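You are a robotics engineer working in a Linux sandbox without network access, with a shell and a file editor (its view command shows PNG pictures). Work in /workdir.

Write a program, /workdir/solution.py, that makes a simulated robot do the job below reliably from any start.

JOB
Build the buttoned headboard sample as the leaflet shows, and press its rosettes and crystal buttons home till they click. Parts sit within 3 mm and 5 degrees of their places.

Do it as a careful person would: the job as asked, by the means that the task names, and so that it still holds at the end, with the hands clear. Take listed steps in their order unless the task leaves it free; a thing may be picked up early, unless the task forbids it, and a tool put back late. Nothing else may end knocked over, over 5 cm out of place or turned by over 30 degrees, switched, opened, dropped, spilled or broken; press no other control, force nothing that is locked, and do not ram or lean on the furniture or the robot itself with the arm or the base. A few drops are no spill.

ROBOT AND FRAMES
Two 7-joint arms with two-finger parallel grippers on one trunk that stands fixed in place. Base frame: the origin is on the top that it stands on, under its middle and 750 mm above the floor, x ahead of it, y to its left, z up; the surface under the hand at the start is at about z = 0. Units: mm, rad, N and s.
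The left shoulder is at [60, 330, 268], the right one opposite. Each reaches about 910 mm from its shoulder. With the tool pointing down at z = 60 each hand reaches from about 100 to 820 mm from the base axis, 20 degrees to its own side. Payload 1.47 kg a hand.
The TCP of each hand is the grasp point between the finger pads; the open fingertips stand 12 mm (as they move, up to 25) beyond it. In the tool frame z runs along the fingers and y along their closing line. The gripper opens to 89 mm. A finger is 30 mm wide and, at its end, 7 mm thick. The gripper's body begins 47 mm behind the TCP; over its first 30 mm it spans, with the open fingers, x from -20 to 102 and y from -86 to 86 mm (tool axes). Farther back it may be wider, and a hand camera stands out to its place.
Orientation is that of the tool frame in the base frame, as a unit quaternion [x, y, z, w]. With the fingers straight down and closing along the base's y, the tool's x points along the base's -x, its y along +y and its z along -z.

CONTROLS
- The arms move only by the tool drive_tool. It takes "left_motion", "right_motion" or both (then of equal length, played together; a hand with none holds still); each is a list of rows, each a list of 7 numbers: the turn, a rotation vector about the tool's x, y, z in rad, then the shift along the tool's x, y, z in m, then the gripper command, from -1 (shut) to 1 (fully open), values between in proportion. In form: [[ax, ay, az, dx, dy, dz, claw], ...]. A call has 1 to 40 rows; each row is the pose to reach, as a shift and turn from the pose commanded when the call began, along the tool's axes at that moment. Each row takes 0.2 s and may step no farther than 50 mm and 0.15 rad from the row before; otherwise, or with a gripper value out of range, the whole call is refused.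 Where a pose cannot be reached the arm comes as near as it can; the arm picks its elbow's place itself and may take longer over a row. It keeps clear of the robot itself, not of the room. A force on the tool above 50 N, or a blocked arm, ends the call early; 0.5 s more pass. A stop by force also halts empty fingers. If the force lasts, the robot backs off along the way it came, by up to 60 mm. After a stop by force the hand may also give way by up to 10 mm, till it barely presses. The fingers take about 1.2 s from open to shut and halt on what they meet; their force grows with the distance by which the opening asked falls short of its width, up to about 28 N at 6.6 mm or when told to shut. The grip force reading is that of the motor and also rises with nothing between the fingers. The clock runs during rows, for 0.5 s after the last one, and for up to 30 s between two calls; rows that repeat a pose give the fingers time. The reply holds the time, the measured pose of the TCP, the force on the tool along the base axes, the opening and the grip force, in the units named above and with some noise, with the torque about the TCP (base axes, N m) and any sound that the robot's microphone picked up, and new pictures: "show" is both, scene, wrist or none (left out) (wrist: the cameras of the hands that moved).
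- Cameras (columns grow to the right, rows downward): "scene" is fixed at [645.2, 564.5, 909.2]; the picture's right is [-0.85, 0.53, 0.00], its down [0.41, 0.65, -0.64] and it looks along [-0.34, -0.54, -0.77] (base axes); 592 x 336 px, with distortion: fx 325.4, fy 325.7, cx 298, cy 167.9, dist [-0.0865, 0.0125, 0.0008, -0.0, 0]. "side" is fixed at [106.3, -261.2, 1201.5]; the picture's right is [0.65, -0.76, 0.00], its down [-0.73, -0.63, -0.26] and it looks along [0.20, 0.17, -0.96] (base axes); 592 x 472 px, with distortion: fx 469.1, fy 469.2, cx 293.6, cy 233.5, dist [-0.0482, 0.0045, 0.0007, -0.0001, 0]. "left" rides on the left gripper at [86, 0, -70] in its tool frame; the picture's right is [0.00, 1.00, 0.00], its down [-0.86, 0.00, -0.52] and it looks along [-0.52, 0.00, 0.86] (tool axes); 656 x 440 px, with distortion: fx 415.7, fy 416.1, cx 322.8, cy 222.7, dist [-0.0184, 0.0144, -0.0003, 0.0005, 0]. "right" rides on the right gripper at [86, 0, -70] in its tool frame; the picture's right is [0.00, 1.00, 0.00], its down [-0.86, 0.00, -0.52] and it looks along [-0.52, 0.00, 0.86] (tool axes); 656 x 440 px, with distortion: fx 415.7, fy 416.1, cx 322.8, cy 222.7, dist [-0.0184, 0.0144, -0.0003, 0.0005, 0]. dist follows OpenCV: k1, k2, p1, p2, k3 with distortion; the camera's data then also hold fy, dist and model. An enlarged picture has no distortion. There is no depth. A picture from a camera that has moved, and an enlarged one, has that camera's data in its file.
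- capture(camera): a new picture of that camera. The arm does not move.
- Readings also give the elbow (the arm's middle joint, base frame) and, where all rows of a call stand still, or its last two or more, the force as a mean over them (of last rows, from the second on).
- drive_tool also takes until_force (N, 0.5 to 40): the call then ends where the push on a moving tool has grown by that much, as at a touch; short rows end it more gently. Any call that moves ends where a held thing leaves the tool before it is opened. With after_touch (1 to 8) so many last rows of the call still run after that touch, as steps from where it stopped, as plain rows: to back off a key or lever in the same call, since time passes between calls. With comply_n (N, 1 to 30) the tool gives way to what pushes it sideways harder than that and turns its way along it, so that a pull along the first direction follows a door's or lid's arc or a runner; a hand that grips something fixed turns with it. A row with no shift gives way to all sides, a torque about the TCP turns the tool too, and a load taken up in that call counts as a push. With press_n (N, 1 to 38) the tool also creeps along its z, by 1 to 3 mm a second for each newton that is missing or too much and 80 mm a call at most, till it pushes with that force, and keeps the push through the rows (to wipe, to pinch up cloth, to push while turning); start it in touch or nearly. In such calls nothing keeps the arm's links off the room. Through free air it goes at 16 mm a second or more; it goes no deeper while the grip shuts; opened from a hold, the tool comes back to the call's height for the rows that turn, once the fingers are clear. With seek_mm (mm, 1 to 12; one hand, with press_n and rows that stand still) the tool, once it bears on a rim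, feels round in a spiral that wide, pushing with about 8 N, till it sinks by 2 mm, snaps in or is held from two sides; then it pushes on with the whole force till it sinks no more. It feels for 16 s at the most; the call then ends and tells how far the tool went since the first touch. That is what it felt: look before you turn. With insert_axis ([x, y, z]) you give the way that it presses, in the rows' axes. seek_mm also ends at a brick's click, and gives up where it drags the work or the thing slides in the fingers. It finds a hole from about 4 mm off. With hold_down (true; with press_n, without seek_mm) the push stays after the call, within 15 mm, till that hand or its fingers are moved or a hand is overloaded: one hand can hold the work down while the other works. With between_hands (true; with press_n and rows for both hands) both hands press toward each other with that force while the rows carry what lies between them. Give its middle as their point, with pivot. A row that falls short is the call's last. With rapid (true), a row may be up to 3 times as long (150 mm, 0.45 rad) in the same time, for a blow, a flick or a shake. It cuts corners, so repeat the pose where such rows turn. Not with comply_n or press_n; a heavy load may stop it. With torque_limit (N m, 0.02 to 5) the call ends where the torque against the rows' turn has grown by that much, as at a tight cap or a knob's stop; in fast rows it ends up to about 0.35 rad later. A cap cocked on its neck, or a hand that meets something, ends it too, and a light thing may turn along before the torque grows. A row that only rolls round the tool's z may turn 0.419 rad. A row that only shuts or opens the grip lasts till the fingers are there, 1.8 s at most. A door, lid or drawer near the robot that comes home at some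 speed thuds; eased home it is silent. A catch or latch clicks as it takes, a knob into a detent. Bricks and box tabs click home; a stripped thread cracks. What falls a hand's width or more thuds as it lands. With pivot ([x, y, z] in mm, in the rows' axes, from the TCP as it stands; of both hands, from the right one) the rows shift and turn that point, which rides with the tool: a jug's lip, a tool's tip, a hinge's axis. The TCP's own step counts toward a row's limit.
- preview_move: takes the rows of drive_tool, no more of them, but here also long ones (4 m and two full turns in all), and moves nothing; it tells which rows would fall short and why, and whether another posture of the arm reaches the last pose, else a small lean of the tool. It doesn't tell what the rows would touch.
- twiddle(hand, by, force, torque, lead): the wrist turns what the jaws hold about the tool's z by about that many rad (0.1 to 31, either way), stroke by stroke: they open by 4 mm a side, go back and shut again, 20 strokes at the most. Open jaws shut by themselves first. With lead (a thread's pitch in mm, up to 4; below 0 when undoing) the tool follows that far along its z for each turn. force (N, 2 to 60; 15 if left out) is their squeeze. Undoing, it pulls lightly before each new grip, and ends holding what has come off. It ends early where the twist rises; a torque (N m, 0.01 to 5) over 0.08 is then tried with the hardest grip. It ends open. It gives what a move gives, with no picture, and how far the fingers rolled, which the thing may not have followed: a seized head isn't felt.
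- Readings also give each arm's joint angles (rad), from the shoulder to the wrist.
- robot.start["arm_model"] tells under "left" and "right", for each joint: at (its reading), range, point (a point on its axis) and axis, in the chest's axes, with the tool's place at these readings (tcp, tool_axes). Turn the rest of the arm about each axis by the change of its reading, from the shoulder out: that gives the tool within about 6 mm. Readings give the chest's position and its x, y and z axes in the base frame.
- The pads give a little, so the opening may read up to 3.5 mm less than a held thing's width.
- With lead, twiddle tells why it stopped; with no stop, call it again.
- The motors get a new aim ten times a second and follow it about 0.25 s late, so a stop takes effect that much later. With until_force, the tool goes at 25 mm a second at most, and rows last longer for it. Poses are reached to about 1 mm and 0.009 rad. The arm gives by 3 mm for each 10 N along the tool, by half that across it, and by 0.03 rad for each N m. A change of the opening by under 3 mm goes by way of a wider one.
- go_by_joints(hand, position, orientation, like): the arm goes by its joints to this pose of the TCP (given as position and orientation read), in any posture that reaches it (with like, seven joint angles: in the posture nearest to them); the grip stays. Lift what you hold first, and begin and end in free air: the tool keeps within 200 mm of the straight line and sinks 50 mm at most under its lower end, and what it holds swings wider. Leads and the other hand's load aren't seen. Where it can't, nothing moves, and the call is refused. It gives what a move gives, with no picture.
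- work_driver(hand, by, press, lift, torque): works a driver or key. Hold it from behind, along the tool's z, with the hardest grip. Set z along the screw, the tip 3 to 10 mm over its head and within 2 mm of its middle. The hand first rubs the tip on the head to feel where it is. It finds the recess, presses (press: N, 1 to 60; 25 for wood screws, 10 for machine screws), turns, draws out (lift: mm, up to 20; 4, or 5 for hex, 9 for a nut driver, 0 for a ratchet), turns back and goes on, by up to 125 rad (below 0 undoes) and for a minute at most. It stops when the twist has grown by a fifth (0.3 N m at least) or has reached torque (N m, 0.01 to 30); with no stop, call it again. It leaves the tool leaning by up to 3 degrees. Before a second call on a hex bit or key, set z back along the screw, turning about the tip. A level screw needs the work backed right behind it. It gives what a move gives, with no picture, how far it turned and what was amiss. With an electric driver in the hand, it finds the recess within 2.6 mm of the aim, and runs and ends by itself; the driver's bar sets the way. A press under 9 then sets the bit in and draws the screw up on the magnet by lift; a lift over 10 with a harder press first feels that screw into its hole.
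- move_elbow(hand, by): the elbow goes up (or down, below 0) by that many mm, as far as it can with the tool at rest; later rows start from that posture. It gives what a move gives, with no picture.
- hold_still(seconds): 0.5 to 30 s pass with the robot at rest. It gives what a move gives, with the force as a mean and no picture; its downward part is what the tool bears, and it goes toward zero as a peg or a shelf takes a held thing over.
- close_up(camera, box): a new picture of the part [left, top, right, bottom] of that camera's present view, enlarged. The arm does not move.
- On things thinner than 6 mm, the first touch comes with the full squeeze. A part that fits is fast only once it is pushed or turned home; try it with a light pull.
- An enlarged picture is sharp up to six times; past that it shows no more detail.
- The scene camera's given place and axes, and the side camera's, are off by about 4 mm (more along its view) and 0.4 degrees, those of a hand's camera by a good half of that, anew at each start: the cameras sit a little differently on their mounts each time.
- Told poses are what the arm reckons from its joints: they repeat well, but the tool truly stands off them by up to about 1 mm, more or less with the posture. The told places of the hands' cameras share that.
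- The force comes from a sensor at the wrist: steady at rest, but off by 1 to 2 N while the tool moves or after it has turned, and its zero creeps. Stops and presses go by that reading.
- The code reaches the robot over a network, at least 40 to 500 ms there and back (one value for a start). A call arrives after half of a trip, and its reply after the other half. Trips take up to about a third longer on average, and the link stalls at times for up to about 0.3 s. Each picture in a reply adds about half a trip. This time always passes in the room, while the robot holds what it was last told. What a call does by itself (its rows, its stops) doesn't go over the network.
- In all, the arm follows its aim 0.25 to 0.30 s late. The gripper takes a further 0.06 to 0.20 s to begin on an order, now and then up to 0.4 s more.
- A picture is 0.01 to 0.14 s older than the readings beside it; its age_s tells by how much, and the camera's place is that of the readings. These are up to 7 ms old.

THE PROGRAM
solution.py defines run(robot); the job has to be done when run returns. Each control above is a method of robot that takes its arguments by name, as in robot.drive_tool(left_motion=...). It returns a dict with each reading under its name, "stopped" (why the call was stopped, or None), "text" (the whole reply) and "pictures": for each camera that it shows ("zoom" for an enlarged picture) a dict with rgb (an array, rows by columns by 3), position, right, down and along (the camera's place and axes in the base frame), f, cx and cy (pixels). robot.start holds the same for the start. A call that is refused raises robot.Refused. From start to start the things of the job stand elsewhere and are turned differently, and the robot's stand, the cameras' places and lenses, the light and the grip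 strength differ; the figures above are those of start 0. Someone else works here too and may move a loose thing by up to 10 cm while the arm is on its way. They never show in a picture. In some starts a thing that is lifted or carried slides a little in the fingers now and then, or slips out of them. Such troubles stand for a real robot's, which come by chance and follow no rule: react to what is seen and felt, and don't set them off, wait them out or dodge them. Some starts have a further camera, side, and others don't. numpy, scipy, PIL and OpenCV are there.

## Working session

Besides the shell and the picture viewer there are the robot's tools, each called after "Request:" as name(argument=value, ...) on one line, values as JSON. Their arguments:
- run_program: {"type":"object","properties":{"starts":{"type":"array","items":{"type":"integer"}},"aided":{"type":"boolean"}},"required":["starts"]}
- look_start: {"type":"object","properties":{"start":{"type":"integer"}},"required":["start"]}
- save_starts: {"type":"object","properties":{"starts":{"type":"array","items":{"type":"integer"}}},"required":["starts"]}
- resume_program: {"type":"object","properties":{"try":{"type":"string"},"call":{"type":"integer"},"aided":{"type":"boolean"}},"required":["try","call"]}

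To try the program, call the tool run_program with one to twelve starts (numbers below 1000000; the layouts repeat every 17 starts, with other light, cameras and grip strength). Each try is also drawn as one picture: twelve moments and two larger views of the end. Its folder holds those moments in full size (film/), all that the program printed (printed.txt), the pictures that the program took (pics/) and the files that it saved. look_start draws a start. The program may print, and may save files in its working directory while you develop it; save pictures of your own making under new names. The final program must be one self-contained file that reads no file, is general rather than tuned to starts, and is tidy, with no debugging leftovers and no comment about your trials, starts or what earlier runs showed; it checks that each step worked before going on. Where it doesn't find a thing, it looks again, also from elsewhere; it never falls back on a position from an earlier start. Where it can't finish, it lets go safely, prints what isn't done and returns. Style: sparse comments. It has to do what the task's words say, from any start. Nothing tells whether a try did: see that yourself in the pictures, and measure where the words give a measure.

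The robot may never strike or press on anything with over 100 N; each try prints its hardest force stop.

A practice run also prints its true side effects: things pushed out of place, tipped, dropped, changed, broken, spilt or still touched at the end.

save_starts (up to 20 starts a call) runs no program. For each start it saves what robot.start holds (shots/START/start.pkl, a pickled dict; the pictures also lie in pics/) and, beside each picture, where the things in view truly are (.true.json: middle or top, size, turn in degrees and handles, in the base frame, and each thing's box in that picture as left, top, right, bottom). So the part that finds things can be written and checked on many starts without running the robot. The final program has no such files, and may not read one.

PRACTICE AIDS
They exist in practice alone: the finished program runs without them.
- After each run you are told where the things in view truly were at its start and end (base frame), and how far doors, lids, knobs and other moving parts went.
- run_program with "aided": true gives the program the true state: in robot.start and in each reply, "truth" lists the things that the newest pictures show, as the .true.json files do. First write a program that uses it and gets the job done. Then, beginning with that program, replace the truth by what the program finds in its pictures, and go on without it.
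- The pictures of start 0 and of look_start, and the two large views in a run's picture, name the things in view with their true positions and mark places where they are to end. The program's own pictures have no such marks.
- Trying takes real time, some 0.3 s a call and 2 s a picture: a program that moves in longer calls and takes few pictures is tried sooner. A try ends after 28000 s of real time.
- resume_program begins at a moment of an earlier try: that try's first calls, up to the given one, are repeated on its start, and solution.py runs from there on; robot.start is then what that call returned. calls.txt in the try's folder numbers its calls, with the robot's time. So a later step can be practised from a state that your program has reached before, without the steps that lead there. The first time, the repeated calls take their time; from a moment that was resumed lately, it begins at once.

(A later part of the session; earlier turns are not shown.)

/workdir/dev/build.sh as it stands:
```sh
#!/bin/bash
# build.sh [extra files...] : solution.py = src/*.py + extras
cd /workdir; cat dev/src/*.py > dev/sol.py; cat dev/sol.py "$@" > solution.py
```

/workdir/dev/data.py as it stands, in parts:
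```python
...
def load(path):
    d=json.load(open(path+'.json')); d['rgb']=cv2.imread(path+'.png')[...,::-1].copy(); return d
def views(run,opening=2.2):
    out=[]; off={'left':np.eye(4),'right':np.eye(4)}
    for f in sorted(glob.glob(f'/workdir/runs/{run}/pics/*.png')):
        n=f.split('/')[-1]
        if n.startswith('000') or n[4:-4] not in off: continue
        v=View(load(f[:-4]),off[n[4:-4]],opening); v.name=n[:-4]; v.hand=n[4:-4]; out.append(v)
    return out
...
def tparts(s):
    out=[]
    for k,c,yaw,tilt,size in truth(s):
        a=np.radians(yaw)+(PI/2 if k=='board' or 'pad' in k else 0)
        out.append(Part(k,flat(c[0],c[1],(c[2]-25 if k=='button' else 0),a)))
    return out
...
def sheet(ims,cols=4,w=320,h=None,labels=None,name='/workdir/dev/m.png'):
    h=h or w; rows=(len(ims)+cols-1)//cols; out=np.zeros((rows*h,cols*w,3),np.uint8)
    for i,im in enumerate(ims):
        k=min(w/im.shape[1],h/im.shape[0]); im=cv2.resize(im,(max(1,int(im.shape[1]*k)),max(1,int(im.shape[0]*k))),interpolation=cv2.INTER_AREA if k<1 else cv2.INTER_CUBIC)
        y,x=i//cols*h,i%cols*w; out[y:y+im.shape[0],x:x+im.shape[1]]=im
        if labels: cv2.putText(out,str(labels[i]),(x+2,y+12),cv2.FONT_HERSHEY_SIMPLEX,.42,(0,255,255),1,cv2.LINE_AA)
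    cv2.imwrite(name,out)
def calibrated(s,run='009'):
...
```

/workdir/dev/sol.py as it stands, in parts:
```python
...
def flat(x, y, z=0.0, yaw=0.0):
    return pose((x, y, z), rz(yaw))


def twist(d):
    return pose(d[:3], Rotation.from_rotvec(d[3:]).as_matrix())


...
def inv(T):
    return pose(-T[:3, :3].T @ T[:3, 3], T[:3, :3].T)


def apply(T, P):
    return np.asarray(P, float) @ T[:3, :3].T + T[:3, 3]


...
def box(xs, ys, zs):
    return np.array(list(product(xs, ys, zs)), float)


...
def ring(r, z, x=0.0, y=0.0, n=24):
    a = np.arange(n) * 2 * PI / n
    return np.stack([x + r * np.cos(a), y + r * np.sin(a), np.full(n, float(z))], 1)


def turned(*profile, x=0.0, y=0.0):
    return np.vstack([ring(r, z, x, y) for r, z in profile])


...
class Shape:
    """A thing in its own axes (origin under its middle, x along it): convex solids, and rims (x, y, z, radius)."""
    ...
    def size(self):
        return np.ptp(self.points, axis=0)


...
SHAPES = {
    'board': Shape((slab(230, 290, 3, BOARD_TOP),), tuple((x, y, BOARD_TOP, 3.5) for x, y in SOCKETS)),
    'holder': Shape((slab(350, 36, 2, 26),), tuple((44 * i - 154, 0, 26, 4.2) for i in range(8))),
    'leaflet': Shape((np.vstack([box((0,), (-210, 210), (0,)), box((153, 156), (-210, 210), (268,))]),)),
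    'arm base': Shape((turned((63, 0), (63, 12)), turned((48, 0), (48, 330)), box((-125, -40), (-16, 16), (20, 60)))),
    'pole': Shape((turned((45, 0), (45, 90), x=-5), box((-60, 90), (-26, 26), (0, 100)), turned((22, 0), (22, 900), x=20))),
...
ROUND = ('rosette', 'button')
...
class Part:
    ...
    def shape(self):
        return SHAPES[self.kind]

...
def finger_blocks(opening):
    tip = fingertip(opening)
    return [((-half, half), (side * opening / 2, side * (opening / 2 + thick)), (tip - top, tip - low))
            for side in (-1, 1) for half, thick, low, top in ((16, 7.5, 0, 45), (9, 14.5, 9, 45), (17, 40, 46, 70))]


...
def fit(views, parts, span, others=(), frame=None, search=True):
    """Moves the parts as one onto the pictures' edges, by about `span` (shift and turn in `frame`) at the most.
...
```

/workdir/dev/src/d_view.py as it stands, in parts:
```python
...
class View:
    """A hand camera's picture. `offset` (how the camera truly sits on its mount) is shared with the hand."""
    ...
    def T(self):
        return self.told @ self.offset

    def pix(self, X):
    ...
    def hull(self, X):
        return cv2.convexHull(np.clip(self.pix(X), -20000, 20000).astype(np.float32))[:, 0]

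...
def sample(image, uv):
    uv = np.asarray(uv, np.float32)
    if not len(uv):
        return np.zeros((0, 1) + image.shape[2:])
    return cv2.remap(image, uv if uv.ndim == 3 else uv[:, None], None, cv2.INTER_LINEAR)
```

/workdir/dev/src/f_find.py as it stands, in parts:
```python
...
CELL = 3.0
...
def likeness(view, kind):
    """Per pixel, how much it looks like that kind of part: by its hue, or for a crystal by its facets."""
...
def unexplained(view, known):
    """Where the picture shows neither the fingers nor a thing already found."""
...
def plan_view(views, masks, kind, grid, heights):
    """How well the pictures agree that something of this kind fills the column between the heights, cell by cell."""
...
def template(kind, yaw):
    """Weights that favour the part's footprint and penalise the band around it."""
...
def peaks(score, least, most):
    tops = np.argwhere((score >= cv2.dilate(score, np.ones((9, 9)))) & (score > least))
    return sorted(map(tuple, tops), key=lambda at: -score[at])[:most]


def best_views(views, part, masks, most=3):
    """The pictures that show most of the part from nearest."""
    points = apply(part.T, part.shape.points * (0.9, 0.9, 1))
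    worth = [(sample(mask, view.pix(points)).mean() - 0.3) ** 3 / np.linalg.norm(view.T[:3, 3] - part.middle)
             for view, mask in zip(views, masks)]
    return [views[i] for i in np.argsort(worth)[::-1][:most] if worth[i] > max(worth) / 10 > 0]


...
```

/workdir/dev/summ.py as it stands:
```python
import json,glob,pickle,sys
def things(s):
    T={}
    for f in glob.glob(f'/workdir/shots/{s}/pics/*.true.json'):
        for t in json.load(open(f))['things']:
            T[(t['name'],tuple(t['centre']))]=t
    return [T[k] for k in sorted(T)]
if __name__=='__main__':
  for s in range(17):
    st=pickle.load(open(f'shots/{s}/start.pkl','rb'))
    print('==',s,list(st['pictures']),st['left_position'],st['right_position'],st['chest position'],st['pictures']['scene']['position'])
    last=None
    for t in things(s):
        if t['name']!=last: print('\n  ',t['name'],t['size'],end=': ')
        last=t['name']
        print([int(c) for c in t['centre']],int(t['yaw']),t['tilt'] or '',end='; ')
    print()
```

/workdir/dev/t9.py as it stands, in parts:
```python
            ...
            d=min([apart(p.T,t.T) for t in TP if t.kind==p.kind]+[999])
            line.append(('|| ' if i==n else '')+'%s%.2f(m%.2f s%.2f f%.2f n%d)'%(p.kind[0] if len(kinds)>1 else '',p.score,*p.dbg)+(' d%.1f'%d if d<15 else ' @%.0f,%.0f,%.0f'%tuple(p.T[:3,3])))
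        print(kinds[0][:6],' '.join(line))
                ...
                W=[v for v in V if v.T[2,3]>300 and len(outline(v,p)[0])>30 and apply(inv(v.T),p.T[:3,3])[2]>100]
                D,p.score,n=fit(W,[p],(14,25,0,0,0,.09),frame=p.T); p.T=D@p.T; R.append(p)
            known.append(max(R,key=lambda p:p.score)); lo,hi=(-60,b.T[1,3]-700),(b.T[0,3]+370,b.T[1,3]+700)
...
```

```bash
cd /workdir
python3 - <<'E'
p='/workdir/dev/src/f_find.py'; s=open(p).read()
a=s.index('def best_views'); 
s=s[:a]+'''def best_views(views, masks, part, most=3):
    """The pictures that show most of the part, from near and from above, each with its mask."""
    points = apply(part.T, face(part.kind))
    rays = [view.T[:3, 3] - part.middle for view in views]
    worth = [max(0, sample(mask, view.pix(points)).mean() - 0.4) ** 2 * ray[2] / (ray @ ray)
             for view, mask, ray in zip(views, masks, rays)]
    return [(views[i], masks[i]) for i in np.argsort(worth)[::-1][:most] if worth[i] > max(worth) / 5 > 0]


@lru_cache(None)
def face(kind):
    length, width, height = SHAPES[kind].size
    if kind in ROUND:
        return turned((3, height - 3), (8, height - 4))
    return box(np.linspace(-0.48, 0.48, 25) * length, np.linspace(-0.3, 0.3, 4) * width, (0.6 * height,))


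def resemblance(view, mask, part):
    """How far the part's face looks as it should, and stops where it should."""
    def alike(points, least):
        uv = view.pix(apply(part.T, points))
        shown = sample(mask, uv)
        return (shown * sample(likeness(view, part.kind), uv)).sum() / max(shown.sum(), least * len(uv))

    length, _, height = part.shape.size
    ends = [box(end * (length / 2 + np.arange(22, 41, 6)), (-8, 0, 8), (height / 2,)) for end in (-1, 1)]
    return alike(face(part.kind), 0.6) ** 2 * (1 - 0.5 * max(alike(end, 1) for end in ends) * (part.kind not in ROUND))


def overlap(a, b):
    """The share of a's face that lies inside b's footprint."""
    low, high = b.shape.points.min(0), b.shape.points.max(0)
    if b.kind == 'button':
        return float(np.linalg.norm(a.middle - b.middle) < 24)
    points = apply(inv(b.T) @ a.T, face(a.kind))
    return np.mean(((points > low - 1) & (points < high + 1)).all(1))


def confirm(views, masks, guess, known):
    """Fits a guess to each good picture in turn; gives the best fit, scored by the best two."""
    span = (7, 7, 0, 0, 0, 0 if guess.kind in ROUND else 0.05)
    fits = []
    for view, mask in best_views(views, masks, guess):
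        D, share, _ = fit([view], [guess], span, known)
        part = Part(guess.kind, D @ guess.T)
        part.score = share * resemblance(view, mask, part)
        fits.append(part)
    if not fits:
        return guess
    score = np.mean(sorted(part.score for part in fits)[-2:])
    best = max(fits, key=lambda part: part.score - 0.08 * fits.index(part))
    best.dbg = len(fits)
    best.score = score
    return best


def find(views, kinds, known, low, high, most):
    """Things of these kinds between the corners `low` and `high` that aren't among the known ones, best first."""
    x, y = np.mgrid[low[0]:high[0]:CELL, low[1]:high[1]:CELL]
    grid = np.dstack([x, y, 0 * x])
    masks = [unexplained(view, known) for view in views]
    guesses = []
    for kind in kinds:
        top = SHAPES[kind].size[2]
        if kind == 'button':
            cases = [(z, 0, plan_view(views, masks, kind, grid, (z + 45,))) for z in (-26, 0, 6)]
        else:
            seen = plan_view(views, masks, kind, grid, (0.3 * top, 0.8 * top))
            cases = [(0, yaw, seen) for yaw in np.radians(np.arange(-90, 90, 180 if kind in ROUND else 3))]
        scores = np.array([cv2.filter2D(seen, -1, template(kind, yaw), borderType=cv2.BORDER_CONSTANT) for _, yaw, seen in cases])
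        for at in peaks(scores.max(0), 0.3, 2 * most + 4):
            z, yaw, _ = cases[scores[:, at[0], at[1]].argmax()]
            guesses.append(confirm(views, masks, Part(kind, flat(x[at], y[at], z, yaw)), known))
            guesses[-1].dbg = (scores.max(0)[at], getattr(guesses[-1], 'dbg', 0))
    found = []
    for part in sorted(guesses, key=lambda p: -p.score):
        if all(overlap(part, p) < 0.3 for p in found):
            found.append(part)
    return found


'''
open(p,'w').write(s)
p='/workdir/dev/t9.py'; s=open(p).read()
s=s.replace("(m%.2f s%.2f f%.2f n%d)","(m%.2f n%d)").replace("D,p.score,n=fit","D,p.score,_=fit").replace("F[:n+2]","F[:n+1]")
open(p,'w').write(s)
E
bash dev/build.sh; cd dev; (python3 t9.py 0 1 2 3 4 > a.txt & python3 t9.py 5 6 7 8 > b.txt; wait); cat a.txt b.txt | sed 's/0\././g'
```

```text
== start 0
board .89(m.93 n3) d1.1 || .04(m.31 n2) @615,656,0
holder .63(m.84 n3) @280,-120,0 || .08(m.32 n3) @512,546,0
pink p .88(m.97 n2) d.6 .86(m.97 n3) d.4
teal p .92(m.98 n2) d.4 .87(m.95 n3) d.7
stile s.78(m.74 n2) d.7 r.77(m.89 n1) d.7 r.76(m.97 n2) d.5 s.71(m.77 n3) d.6 || r.20(m.51 n2) @91,556,0
rosett .69(m.98 n2) d.9 .64(m.98 n2) d.4 .55(m.96 n2) d4.3 .53(m.97 n2) d2.2 || .26(m.53 n2) @360,610,0
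button .74(m.83 n3) d2.4 .72(m.90 n3) @257,-122,0 .68(m.85 n3) @196,-172,0 .68(m.73 n3) @257,-363,0 .67(m.80 n2) @152,42,0 .63(m.86 n2) @136,116,0 .62(m.72 n3) d.2 .61(m.84 n2) d1.6 || .32(m.75 n1) @5,-301,-26
2.9s
== start 1
board .75(m.92 n3) d.7 || .09(m.53 n2) @127,765,0
holder .50(m.74 n3) @290,-21,0 || .30(m.73 n3) @488,-346,0
pink p .92(m.96 n3) d.9 .87(m.98 n2) d1.0
teal p .89(m.95 n2) d.1 .85(m.92 n3) d.6
stile r.81(m.96 n3) d1.8 r.68(m.89 n2) d.8 s.58(m.73 n3) d1.2 s.25(m.68 n3) d1.3 || s.10(m.40 n2) @485,-375,0
rosett .69(m.99 n3) d1.6 .67(m.99 n3) d.5 .64(m.99 n3) d.9 .58(m.97 n2) d3.6 || .29(m.62 n2) @467,-674,0
button .77(m.81 n3) @230,-265,0 .72(m.86 n3) @173,-82,0 .72(m.90 n3) d2.4 .71(m.86 n3) @174,2,0 .70(m.87 n3) @225,-172,0 .69(m.90 n3) d1.5 .68(m.81 n2) @227,-12,0 .65(m.84 n2) d2.6 || .43(m.54 n1) @-58,-305,0
19.1s
== start 2
board .84(m.93 n3) d1.1 || .09(m.47 n2) @416,-527,0
holder .45(m.69 n2) @179,230,0 || .14(m.57 n1) @122,903,0
pink p .86(m.99 n3) d.6 .81(m.96 n2) d1.4
teal p .90(m.95 n2) d1.9 .86(m.95 n2) d.8
stile s.84(m.94 n3) d.8 r.80(m.85 n2) d.5 s.79(m.87 n3) d.8 r.77(m.87 n2) d.4 || s.10(m.38 n2) @356,-35,0
rosett .62(m.98 n2) d1.2 .59(m.98 n3) d5.5 .56(m.98 n3) d4.6 .56(m.98 n2) d.9 || .35(m.66 n1) @649,926,0
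button .72(m.85 n2) @46,104,0 .69(m.89 n2) d1.4 .66(m.87 n2) @255,-5,0 .65(m.77 n3) d1.5 .61(m.76 n1) @27,251,-26 .59(m.80 n1) @49,233,0 .50(m.77 n1) @193,247,6 .36(m.50 n1) @13,80,-26 || .25(m.61 n1) @5,306,-26
17.6s
== start 3
board .65(m.88 n3) d1.2
holder .30(m.77 n3) @247,130,0 || .17(m.51 n2) @187,797,0
pink p .90(m.97 n3) d.4 .81(m.97 n2) d.8
teal p .92(m.90 n2) d1.0 .90(m.96 n3) d.3
stile s.92(m.88 n3) d1.5 r.90(m.94 n2) d.6 s.88(m.89 n3) d1.5 r.55(m.88 n1) d.2 || s.25(m.65 n3) @221,59,0
rosett .68(m.99 n3) d.6 .66(m.98 n2) d1.4 .63(m.98 n3) d2.7 .60(m.98 n3) d4.0 || .34(m.77 n3) @218,-32,0
button .75(m.77 n2) @135,271,0 .74(m.83 n2) @125,64,0 .72(m.81 n3) @193,-104,0 .70(m.89 n2) d1.8 .66(m.83 n3) @196,9,0 .64(m.74 n2) @115,-70,0 .63(m.97 n3) d1.9 .62(m.68 n1) @117,268,-26 || .59(m.69 n2) d8.3
19.3s
== start 4
board .71(m.91 n3) d.5
holder .38(m.75 n3) @292,-13,0 || .27(m.53 n2) @465,-388,0
pink p .82(m.95 n3) d1.9 .79(m.96 n2) d1.1
teal p .90(m.96 n3) d.9 .87(m.96 n1) d1.5
stile s.87(m.92 n3) d.9 r.86(m.87 n3) d1.1 r.72(m.95 n2) d.7 s.65(m.79 n3) d.6 || r.21(m.41 n3) @418,-299,0
rosett .67(m.98 n3) d2.0 .63(m.99 n3) d2.1 .63(m.97 n2) d2.6 .62(m.99 n3) d1.0 || .37(m.61 n2) @231,-677,0
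button .72(m.85 n3) d1.5 .72(m.83 n3) @159,-208,0 .70(m.80 n3) d3.7 .67(m.84 n3) @201,-41,0 .67(m.88 n3) d1.4 .63(m.94 n3) @261,34,0 .62(m.83 n3) @254,-236,0 .60(m.85 n2) @155,64,0 || .41(m.73 n1) @794,-152,6
11.5s
== start 5
board .65(m.87 n3) d.5
holder .63(m.78 n3) @290,-12,0 || .13(m.36 n3) @498,-319,0
pink p .83(m.97 n2) d.8 .78(m.97 n2) d.9
teal p .87(m.97 n2) d.6 .83(m.98 n2) d.3
stile s.84(m.88 n3) d3.4 s.81(m.92 n3) d1.6 r.65(m.82 n2) d2.1 r.64(m.75 n3) d2.8 || s.06(m.30 n1) @437,-437,0
rosett .64(m.96 n3) d1.9 .64(m.99 n3) d.5 .57(m.98 n2) d2.2 .51(m.96 n2) d7.2 || .46(m.66 n3) @337,681,0
button .76(m.86 n3) d1.6 .69(m.78 n3) @278,-189,0 .68(m.85 n3) @201,185,0 .68(m.86 n3) @220,123,0 .67(m.81 n3) @221,-248,0 .65(m.84 n2) d1.8 .65(m.85 n3) d1.5 .48(m.87 n2) @389,-268,6 || .36(m.62 n1) @3,307,-26
19.1s
== start 6
board .84(m.93 n3) d.7
holder .45(m.78 n2) @281,-17,0 || .20(m.48 n1) @484,-686,0
pink p .82(m.97 n2) d.8 .81(m.97 n2) d.5
teal p .89(m.95 n3) d1.3 .82(m.97 n2) d.5
stile s.87(m.93 n3) d1.3 s.85(m.93 n3) d.5 r.72(m.95 n2) d1.9 s.36(m.68 n1) @376,-330,0 || s.22(m.45 n1) @698,-646,-0
rosett .59(m.99 n3) d.4 .56(m.98 n2) d1.1 .50(m.98 n3) d3.0 .50(m.99 n3) d1.2 || .39(m.62 n3) @334,680,0
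button .69(m.86 n3) @188,-138,0 .65(m.79 n3) d3.1 .64(m.89 n3) @214,-30,0 .61(m.89 n2) d2.7 .61(m.84 n2) @108,-96,0 .57(m.90 n2) @185,139,0 .56(m.90 n3) @185,63,0 .49(m.90 n3) d1.8 || .35(m.71 n1) @5,-303,-26
19.4s
== start 7
board .74(m.96 n3) d.4
holder .50(m.78 n3) @278,230,0 || .39(m.53 n2) @482,-412,0
pink p .78(m.97 n3) d.5 .77(m.97 n3) d.6
teal p .84(m.95 n3) d1.3 .84(m.96 n3) d1.0
stile s.83(m.74 n2) @442,-84,-0 s.82(m.93 n2) d1.1 s.81(m.94 n3) d.3 r.66(m.87 n2) d.7 || r.35(m.65 n2) @238,-412,0
rosett .57(m.98 n3) d.9 .56(m.97 n2) d1.6 .55(m.97 n2) d2.4 .52(m.73 n1) @390,975,0 || .50(m.96 n3) d3.6
button .68(m.74 n3) d1.9 .67(m.82 n1) @230,287,6 .66(m.73 n3) @198,468,0 .64(m.94 n3) @410,-225,0 .61(m.84 n2) @149,78,0 .61(m.85 n2) @267,10,0 .60(m.79 n3) d.3 .57(m.85 n3) d1.2 || .49(m.68 n1) @310,974,-26
2.6s
== start 8
board .66(m.90 n3) d1.3
holder .60(m.75 n3) @280,-119,0 || .13(m.38 n3) @512,546,0
pink p .89(m.96 n2) d1.2 .77(m.92 n2) d3.3
teal p .88(m.98 n2) d1.0 .88(m.97 n3) d2.0
stile s.85(m.92 n3) d1.5 s.81(m.86 n2) d.6 r.78(m.96 n2) d.6 r.66(m.97 n2) d1.7 || s.16(m.48 n2) @52,555,0
rosett .72(m.98 n2) d2.8 .59(m.99 n3) d.9 .57(m.97 n2) d1.6 .55(m.96 n2) d3.3 || .36(m.66 n2) @511,542,0
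button .71(m.86 n3) d1.5 .70(m.85 n3) d1.4 .67(m.83 n3) @191,-193,0 .63(m.86 n3) d.9 .62(m.78 n2) @220,-265,0 .61(m.78 n1) @206,-347,6 .61(m.91 n2) @401,-431,0 .60(m.92 n2) @281,-229,6 || .38(m.60 n1) @-24,-630,6
17.4s
```

```bash
cd /workdir/dev; sed -i '1i import os; os.environ["OMP_NUM_THREADS"]=os.environ["OPENBLAS_NUM_THREADS"]="1"' data.py; cat >> data.py <<'E'
cv2.setNumThreads(1)
def mosaic(V,lo,hi,z=12,res=1.5,parts=(),fn=lambda v:v.rgb[...,::-1]):
    X,Y=np.meshgrid(np.arange(hi[0],lo[0],-res),np.arange(hi[1],lo[1],-res),indexing='ij'); G=np.dstack([X,Y,X*0+z])
    best=np.zeros(X.shape); im=np.zeros(X.shape+(3,),np.uint8)
    for v in V:
        uv=v.pix(G); d=np.linalg.norm(G-v.T[:3,3],axis=2); w=(sample(v.clear,uv)>.99)*(v.T[2,3]/d)*(apply(inv(v.T),G)[...,2]>50)
        m=w>best; a=sample(np.ascontiguousarray(fn(v)),uv); im[m]=a[m] if a.ndim==3 else (a[m]*255)[:,None]; best[m]=w[m]
    for p in parts:
        P=apply(p.T,p.shape.points); uv=np.c_[(hi[1]-P[:,1])/res,(hi[0]-P[:,0])/res].astype(np.float32)
        cv2.polylines(im,[np.round(cv2.convexHull(uv)).astype(np.int32)],True,(0,255,0),1)
    return im
E
cat > t5.py <<'E'
from data import *
ims=[]
for s,lo,hi in ((1,(200,-620),(700,-120)),(6,(200,-620),(700,-120)),(7,(200,-350),(700,150))):
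    V,b=calibrated(s)
    ims.append(mosaic(V,lo,hi,parts=[p for p in tparts(s)]))
    ims.append(mosaic(V,lo,hi,fn=lambda v:likeness(v,'rail')))
V,b=calibrated(2); ims.append(mosaic(V,(-100,-100),(400,400),z=45)); ims.append(mosaic(V,(-100,-100),(400,400),z=45,fn=lambda v:likeness(v,'button')))
sheet(ims,4,330)
E
python3 t5.py
```

```text
(no output)
```

View /workdir/dev/m.png

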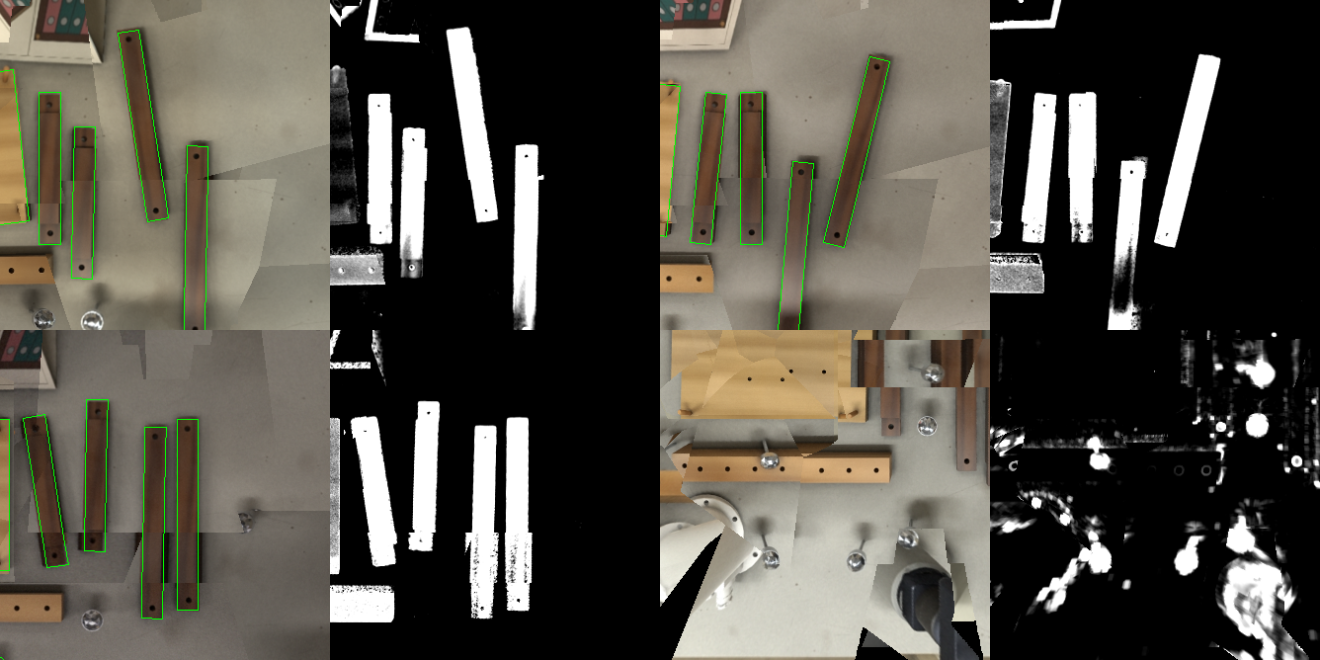

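```bash
cd /workdir/dev; cat > t5.py <<'E'
from data import *
ims=[];lab=[]
P=Part('pole',flat(0,0))
for s,run in ((2,'009'),(3,'009'),(6,'009')):
    V,b=calibrated(s)
    for v in V:
        uv=v.pix([20,0,50])
        if 30<uv[0]<630 and 30<uv[1]<420 and sample(v.clear,uv[None])[0,0]>.5 and len(ims)<6:
            im=cv2.resize(v.rgb[...,::-1],None,fx=3,fy=3,interpolation=cv2.INTER_CUBIC); im=(255*(im/255.)**.6).astype(np.uint8)
            for so in P.shape.solids: cv2.polylines(im,[(v.hull(so)*3+1).astype(np.int32)],True,(0,255,0),1)
            u=(uv*3).astype(int); ims.append(im[max(0,u[1]-240):u[1]+240,max(0,u[0]-240):u[0]+240]); lab.append(f'{s} {v.name} {v.T[:3,3].round()}')
for s in (2,4,6,13):
  for c in ('side','scene'):
    d=load(f'/workdir/shots/{s}/pics/000_{c}'); v=View(d,np.eye(4),0); uv=v.pix([20,0,50])
    if len(ims)<12:
        im=cv2.resize(v.rgb[...,::-1],None,fx=5,fy=5,interpolation=cv2.INTER_CUBIC); im=(255*(im/255.)**.6).astype(np.uint8)
        for so in P.shape.solids: cv2.polylines(im,[(v.hull(so)*5+2).astype(np.int32)],True,(0,255,0),1)
        u=(uv*5).astype(int); ims.append(im[max(0,u[1]-240):u[1]+240,max(0,u[0]-240):u[0]+240]); lab.append(f'{s} {c} {v.T[:3,3].round()}')
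sheet(ims,4,330,labels=lab)
V,b=calibrated(6)
for v in V:
    uv=v.pix([[240+i*15,-318+i*-1.2,18] for i in range(12)]+[[300,-370,0],[300,-280,0]])
    if sample(v.clear,uv).min()>.5: print(v.name,(sample(v.tones,uv)[:,0,1:]*100).round().astype(int).tolist())
E
python3 t5.py
```

```text
039_right [[12, 8], [10, 8], [11, 7], [13, 9], [14, 10], [17, 11], [19, 13], [24, 14], [25, 17], [28, 20], [29, 22], [30, 22], [6, 10], [4, 10]]
```

View /workdir/dev/m.png

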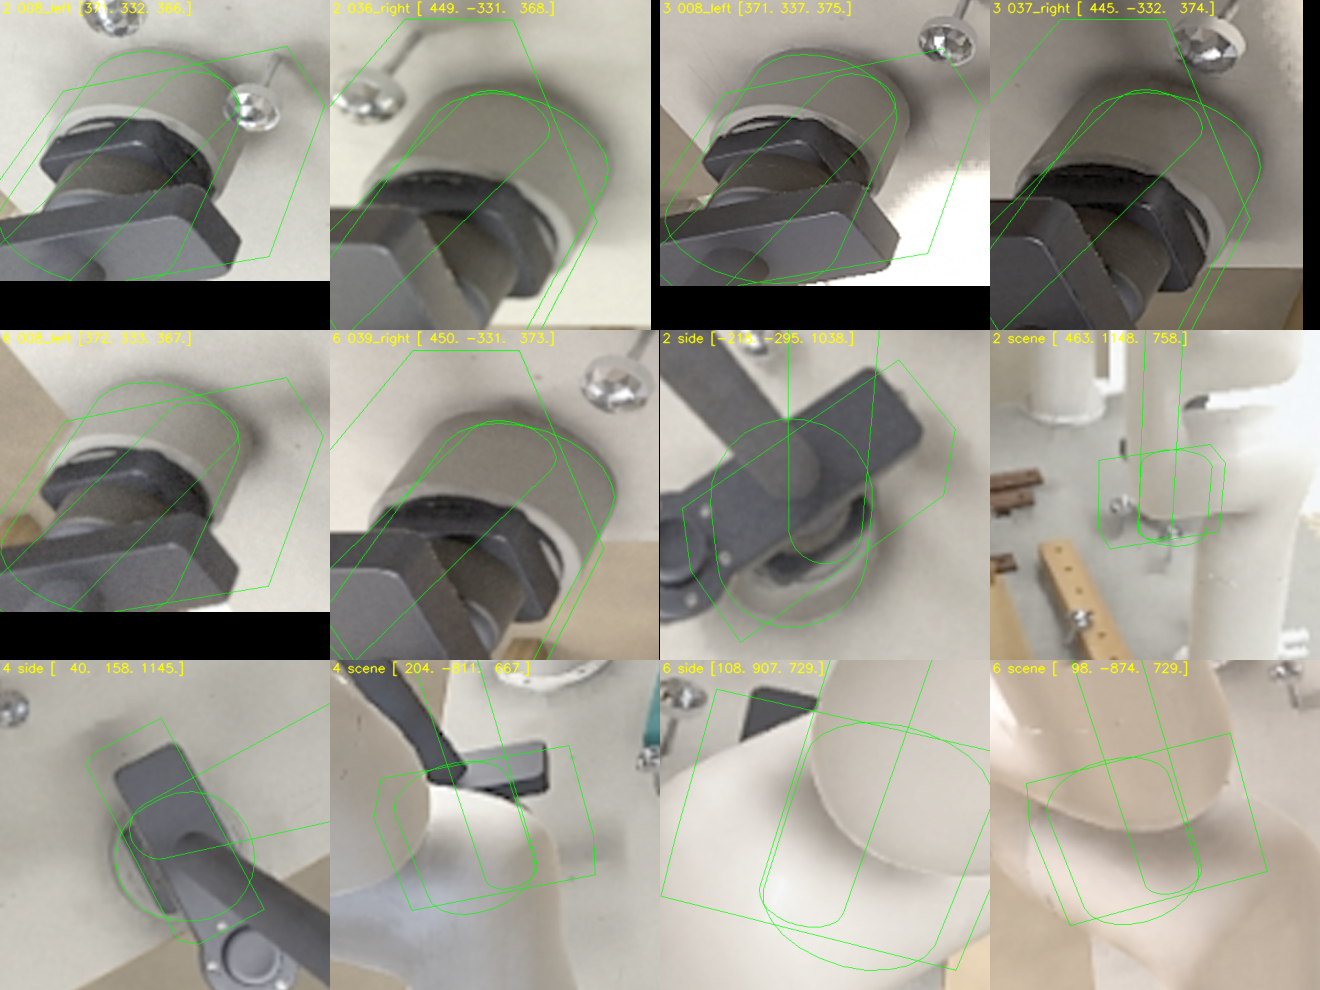

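```bash
cd /workdir/dev; cat > t5.py <<'E'
from data import *
W=[]
for s in (2,3,6):
    V,b=calibrated(s)
    for v in V:
        uv=v.pix([50,0,100])
        if 30<uv[0]<630 and 30<uv[1]<430 and sample(v.clear,uv[None])[0,0]>.5: W.append(v)
for s in (2,4): W.append(View(load(f'/workdir/shots/{s}/pics/000_side'),np.eye(4),0)); W[-1].clear=np.ones(W[-1].rgb.shape[:2],np.float32)
R=[]
for w,h,z in product((20,23,26),(12,16,20),(90,105,120)):
    SHAPES['x']=Shape((box((-20,65),(-w,w),(z-h,z)),)); p=Part('x',np.eye(4)); D,q,n=fit(W,[p],(12,3,10,0,0,0)); R.append((q,w,h,*(D[:3,3]+[65,0,z])))
R=np.array(sorted(R)[::-1]); print(R[:5])
q,w,h,x,y,z=R[0]
ims=[]
for v in W[:8]:
    im=cv2.resize(v.rgb[...,::-1],None,fx=3,fy=3,interpolation=cv2.INTER_CUBIC); im=(255*(im/255.)**.6).astype(np.uint8)
    for so in (box((-20,x),(-w,w),(z-h,z)),turned((45,0),(45,55)),np.vstack([ring(17,z),ring(17,z+300,x=-55)])): cv2.polylines(im,[(v.hull(so)*3+1).astype(np.int32)],True,(0,255,0),1)
    u=(v.pix([20,0,80])*3).astype(int); ims.append(im[max(0,u[1]-240):u[1]+240,max(0,u[0]-240):u[0]+240])
sheet(ims,4,330)
E
python3 t5.py
```

```text
[[  0.7   26.    12.    70.69   0.99 120.17]
 [  0.65  23.    20.    68.2    0.71 127.32]
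 [  0.64  26.    16.    70.56   0.83 120.03]
 [  0.63  26.    20.    70.67   0.79 120.23]
 [  0.63  26.    12.    70.8    1.09 119.7 ]]
```

View /workdir/dev/m.png

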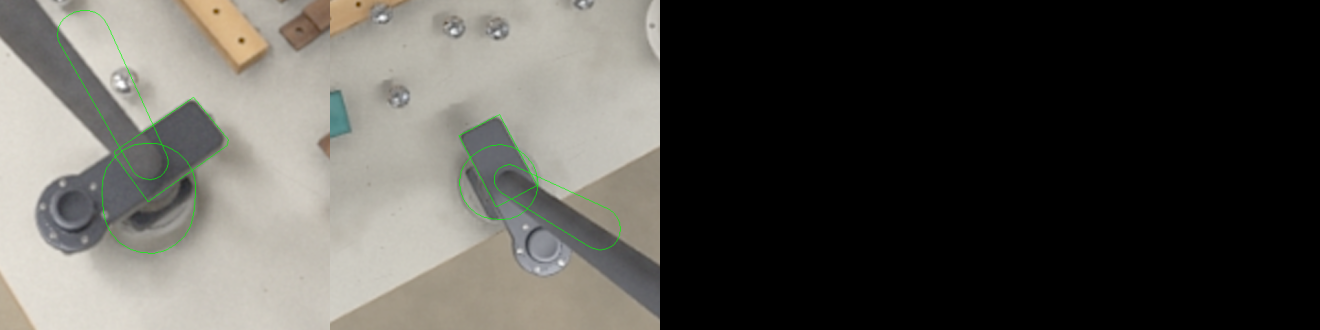

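```bash
cd /workdir/dev; python3 - <<'E'
p='/workdir/dev/src/b_parts.py'; s=open(p).read()
a=s.index("    'pole'"); b=s.index("    'stile'")
s=s[:a]+"""    'pole': Shape((turned((46, 0), (46, 75), (30, 105)), box((-130, 71), (-26, 26), (102, 122)),
                   np.vstack([ring(20, 120), ring(30, 720, x=-200)]))),
"""+s[b:]
open(p,'w').write(s)
E
bash build.sh; ls ../runs/007_start0/pics/*.png ../runs/008_start0/pics/*.png | sed 's/.*runs.//; s/_start0.pics//' | tr '\n' ' '; cat > t5.py <<'E'
from data import *
ims=[]
for f,w in (('009_start6/pics/027_left',2.2),('009_start6/pics/000_left',88.8),):
    v=View(load('/workdir/runs/'+f),twist(np.array([.79,.19,4.09,-.0019,-.0013,-.0026])),w); im=(255*(v.rgb[...,::-1]/255.)**.5).astype(np.uint8)
    for bl in finger_blocks(w): cv2.polylines(im,[v.hull(apply(v.tool,box(*bl))).astype(np.int32)],True,(0,255,0),1)
    ims.append(im)
sheet(ims,2,656,440)
E
python3 t5.py
```

```text
007/000_left.png 007/000_right.png 007/000_scene.png 007/000_side.png 007/005_right.png 007/007_right.png 007/011_right.png 007/012_right.png 007/015_right.png 007/019_right.png 007/021_right.png 007/025_right.png 007/026_right.png 007/029_right.png 007/032_right.png 007/035_right.png 007/039_right.png 007/040_right.png 007/043_right.png 007/046_right.png 007/049_right.png 007/053_right.png 007/054_right.png 007/057_right.png 007/062_left.png 007/064_left.png 007/068_left.png 007/070_left.png 007/079_left.png 007/087_left.png 008/088_left.png 008/092_left.png 008/093_zoom.png 008/098_left.png 008/102_left.png 008/110_left.png 008/111_left.png 008/114_left.png 008/117_left.png 008/122_left.png 008/130_left.png 008/131_left.png 008/133_left.png 008/137_left.png 008/141_left.png 008/149_left.png 008/150_left.png 008/153_left.png 008/156_left.png 008/161_left.png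 008/168_left.png 008/169_left.png 008/172_left.png 008/175_left.png 008/179_left.png 008/184_right.png 008/185_zoom.png 008/187_right.png 008/188_zoom.png 008/192_left.png 008/196_left.png 008/198_left.png 008/206_left.png 
```

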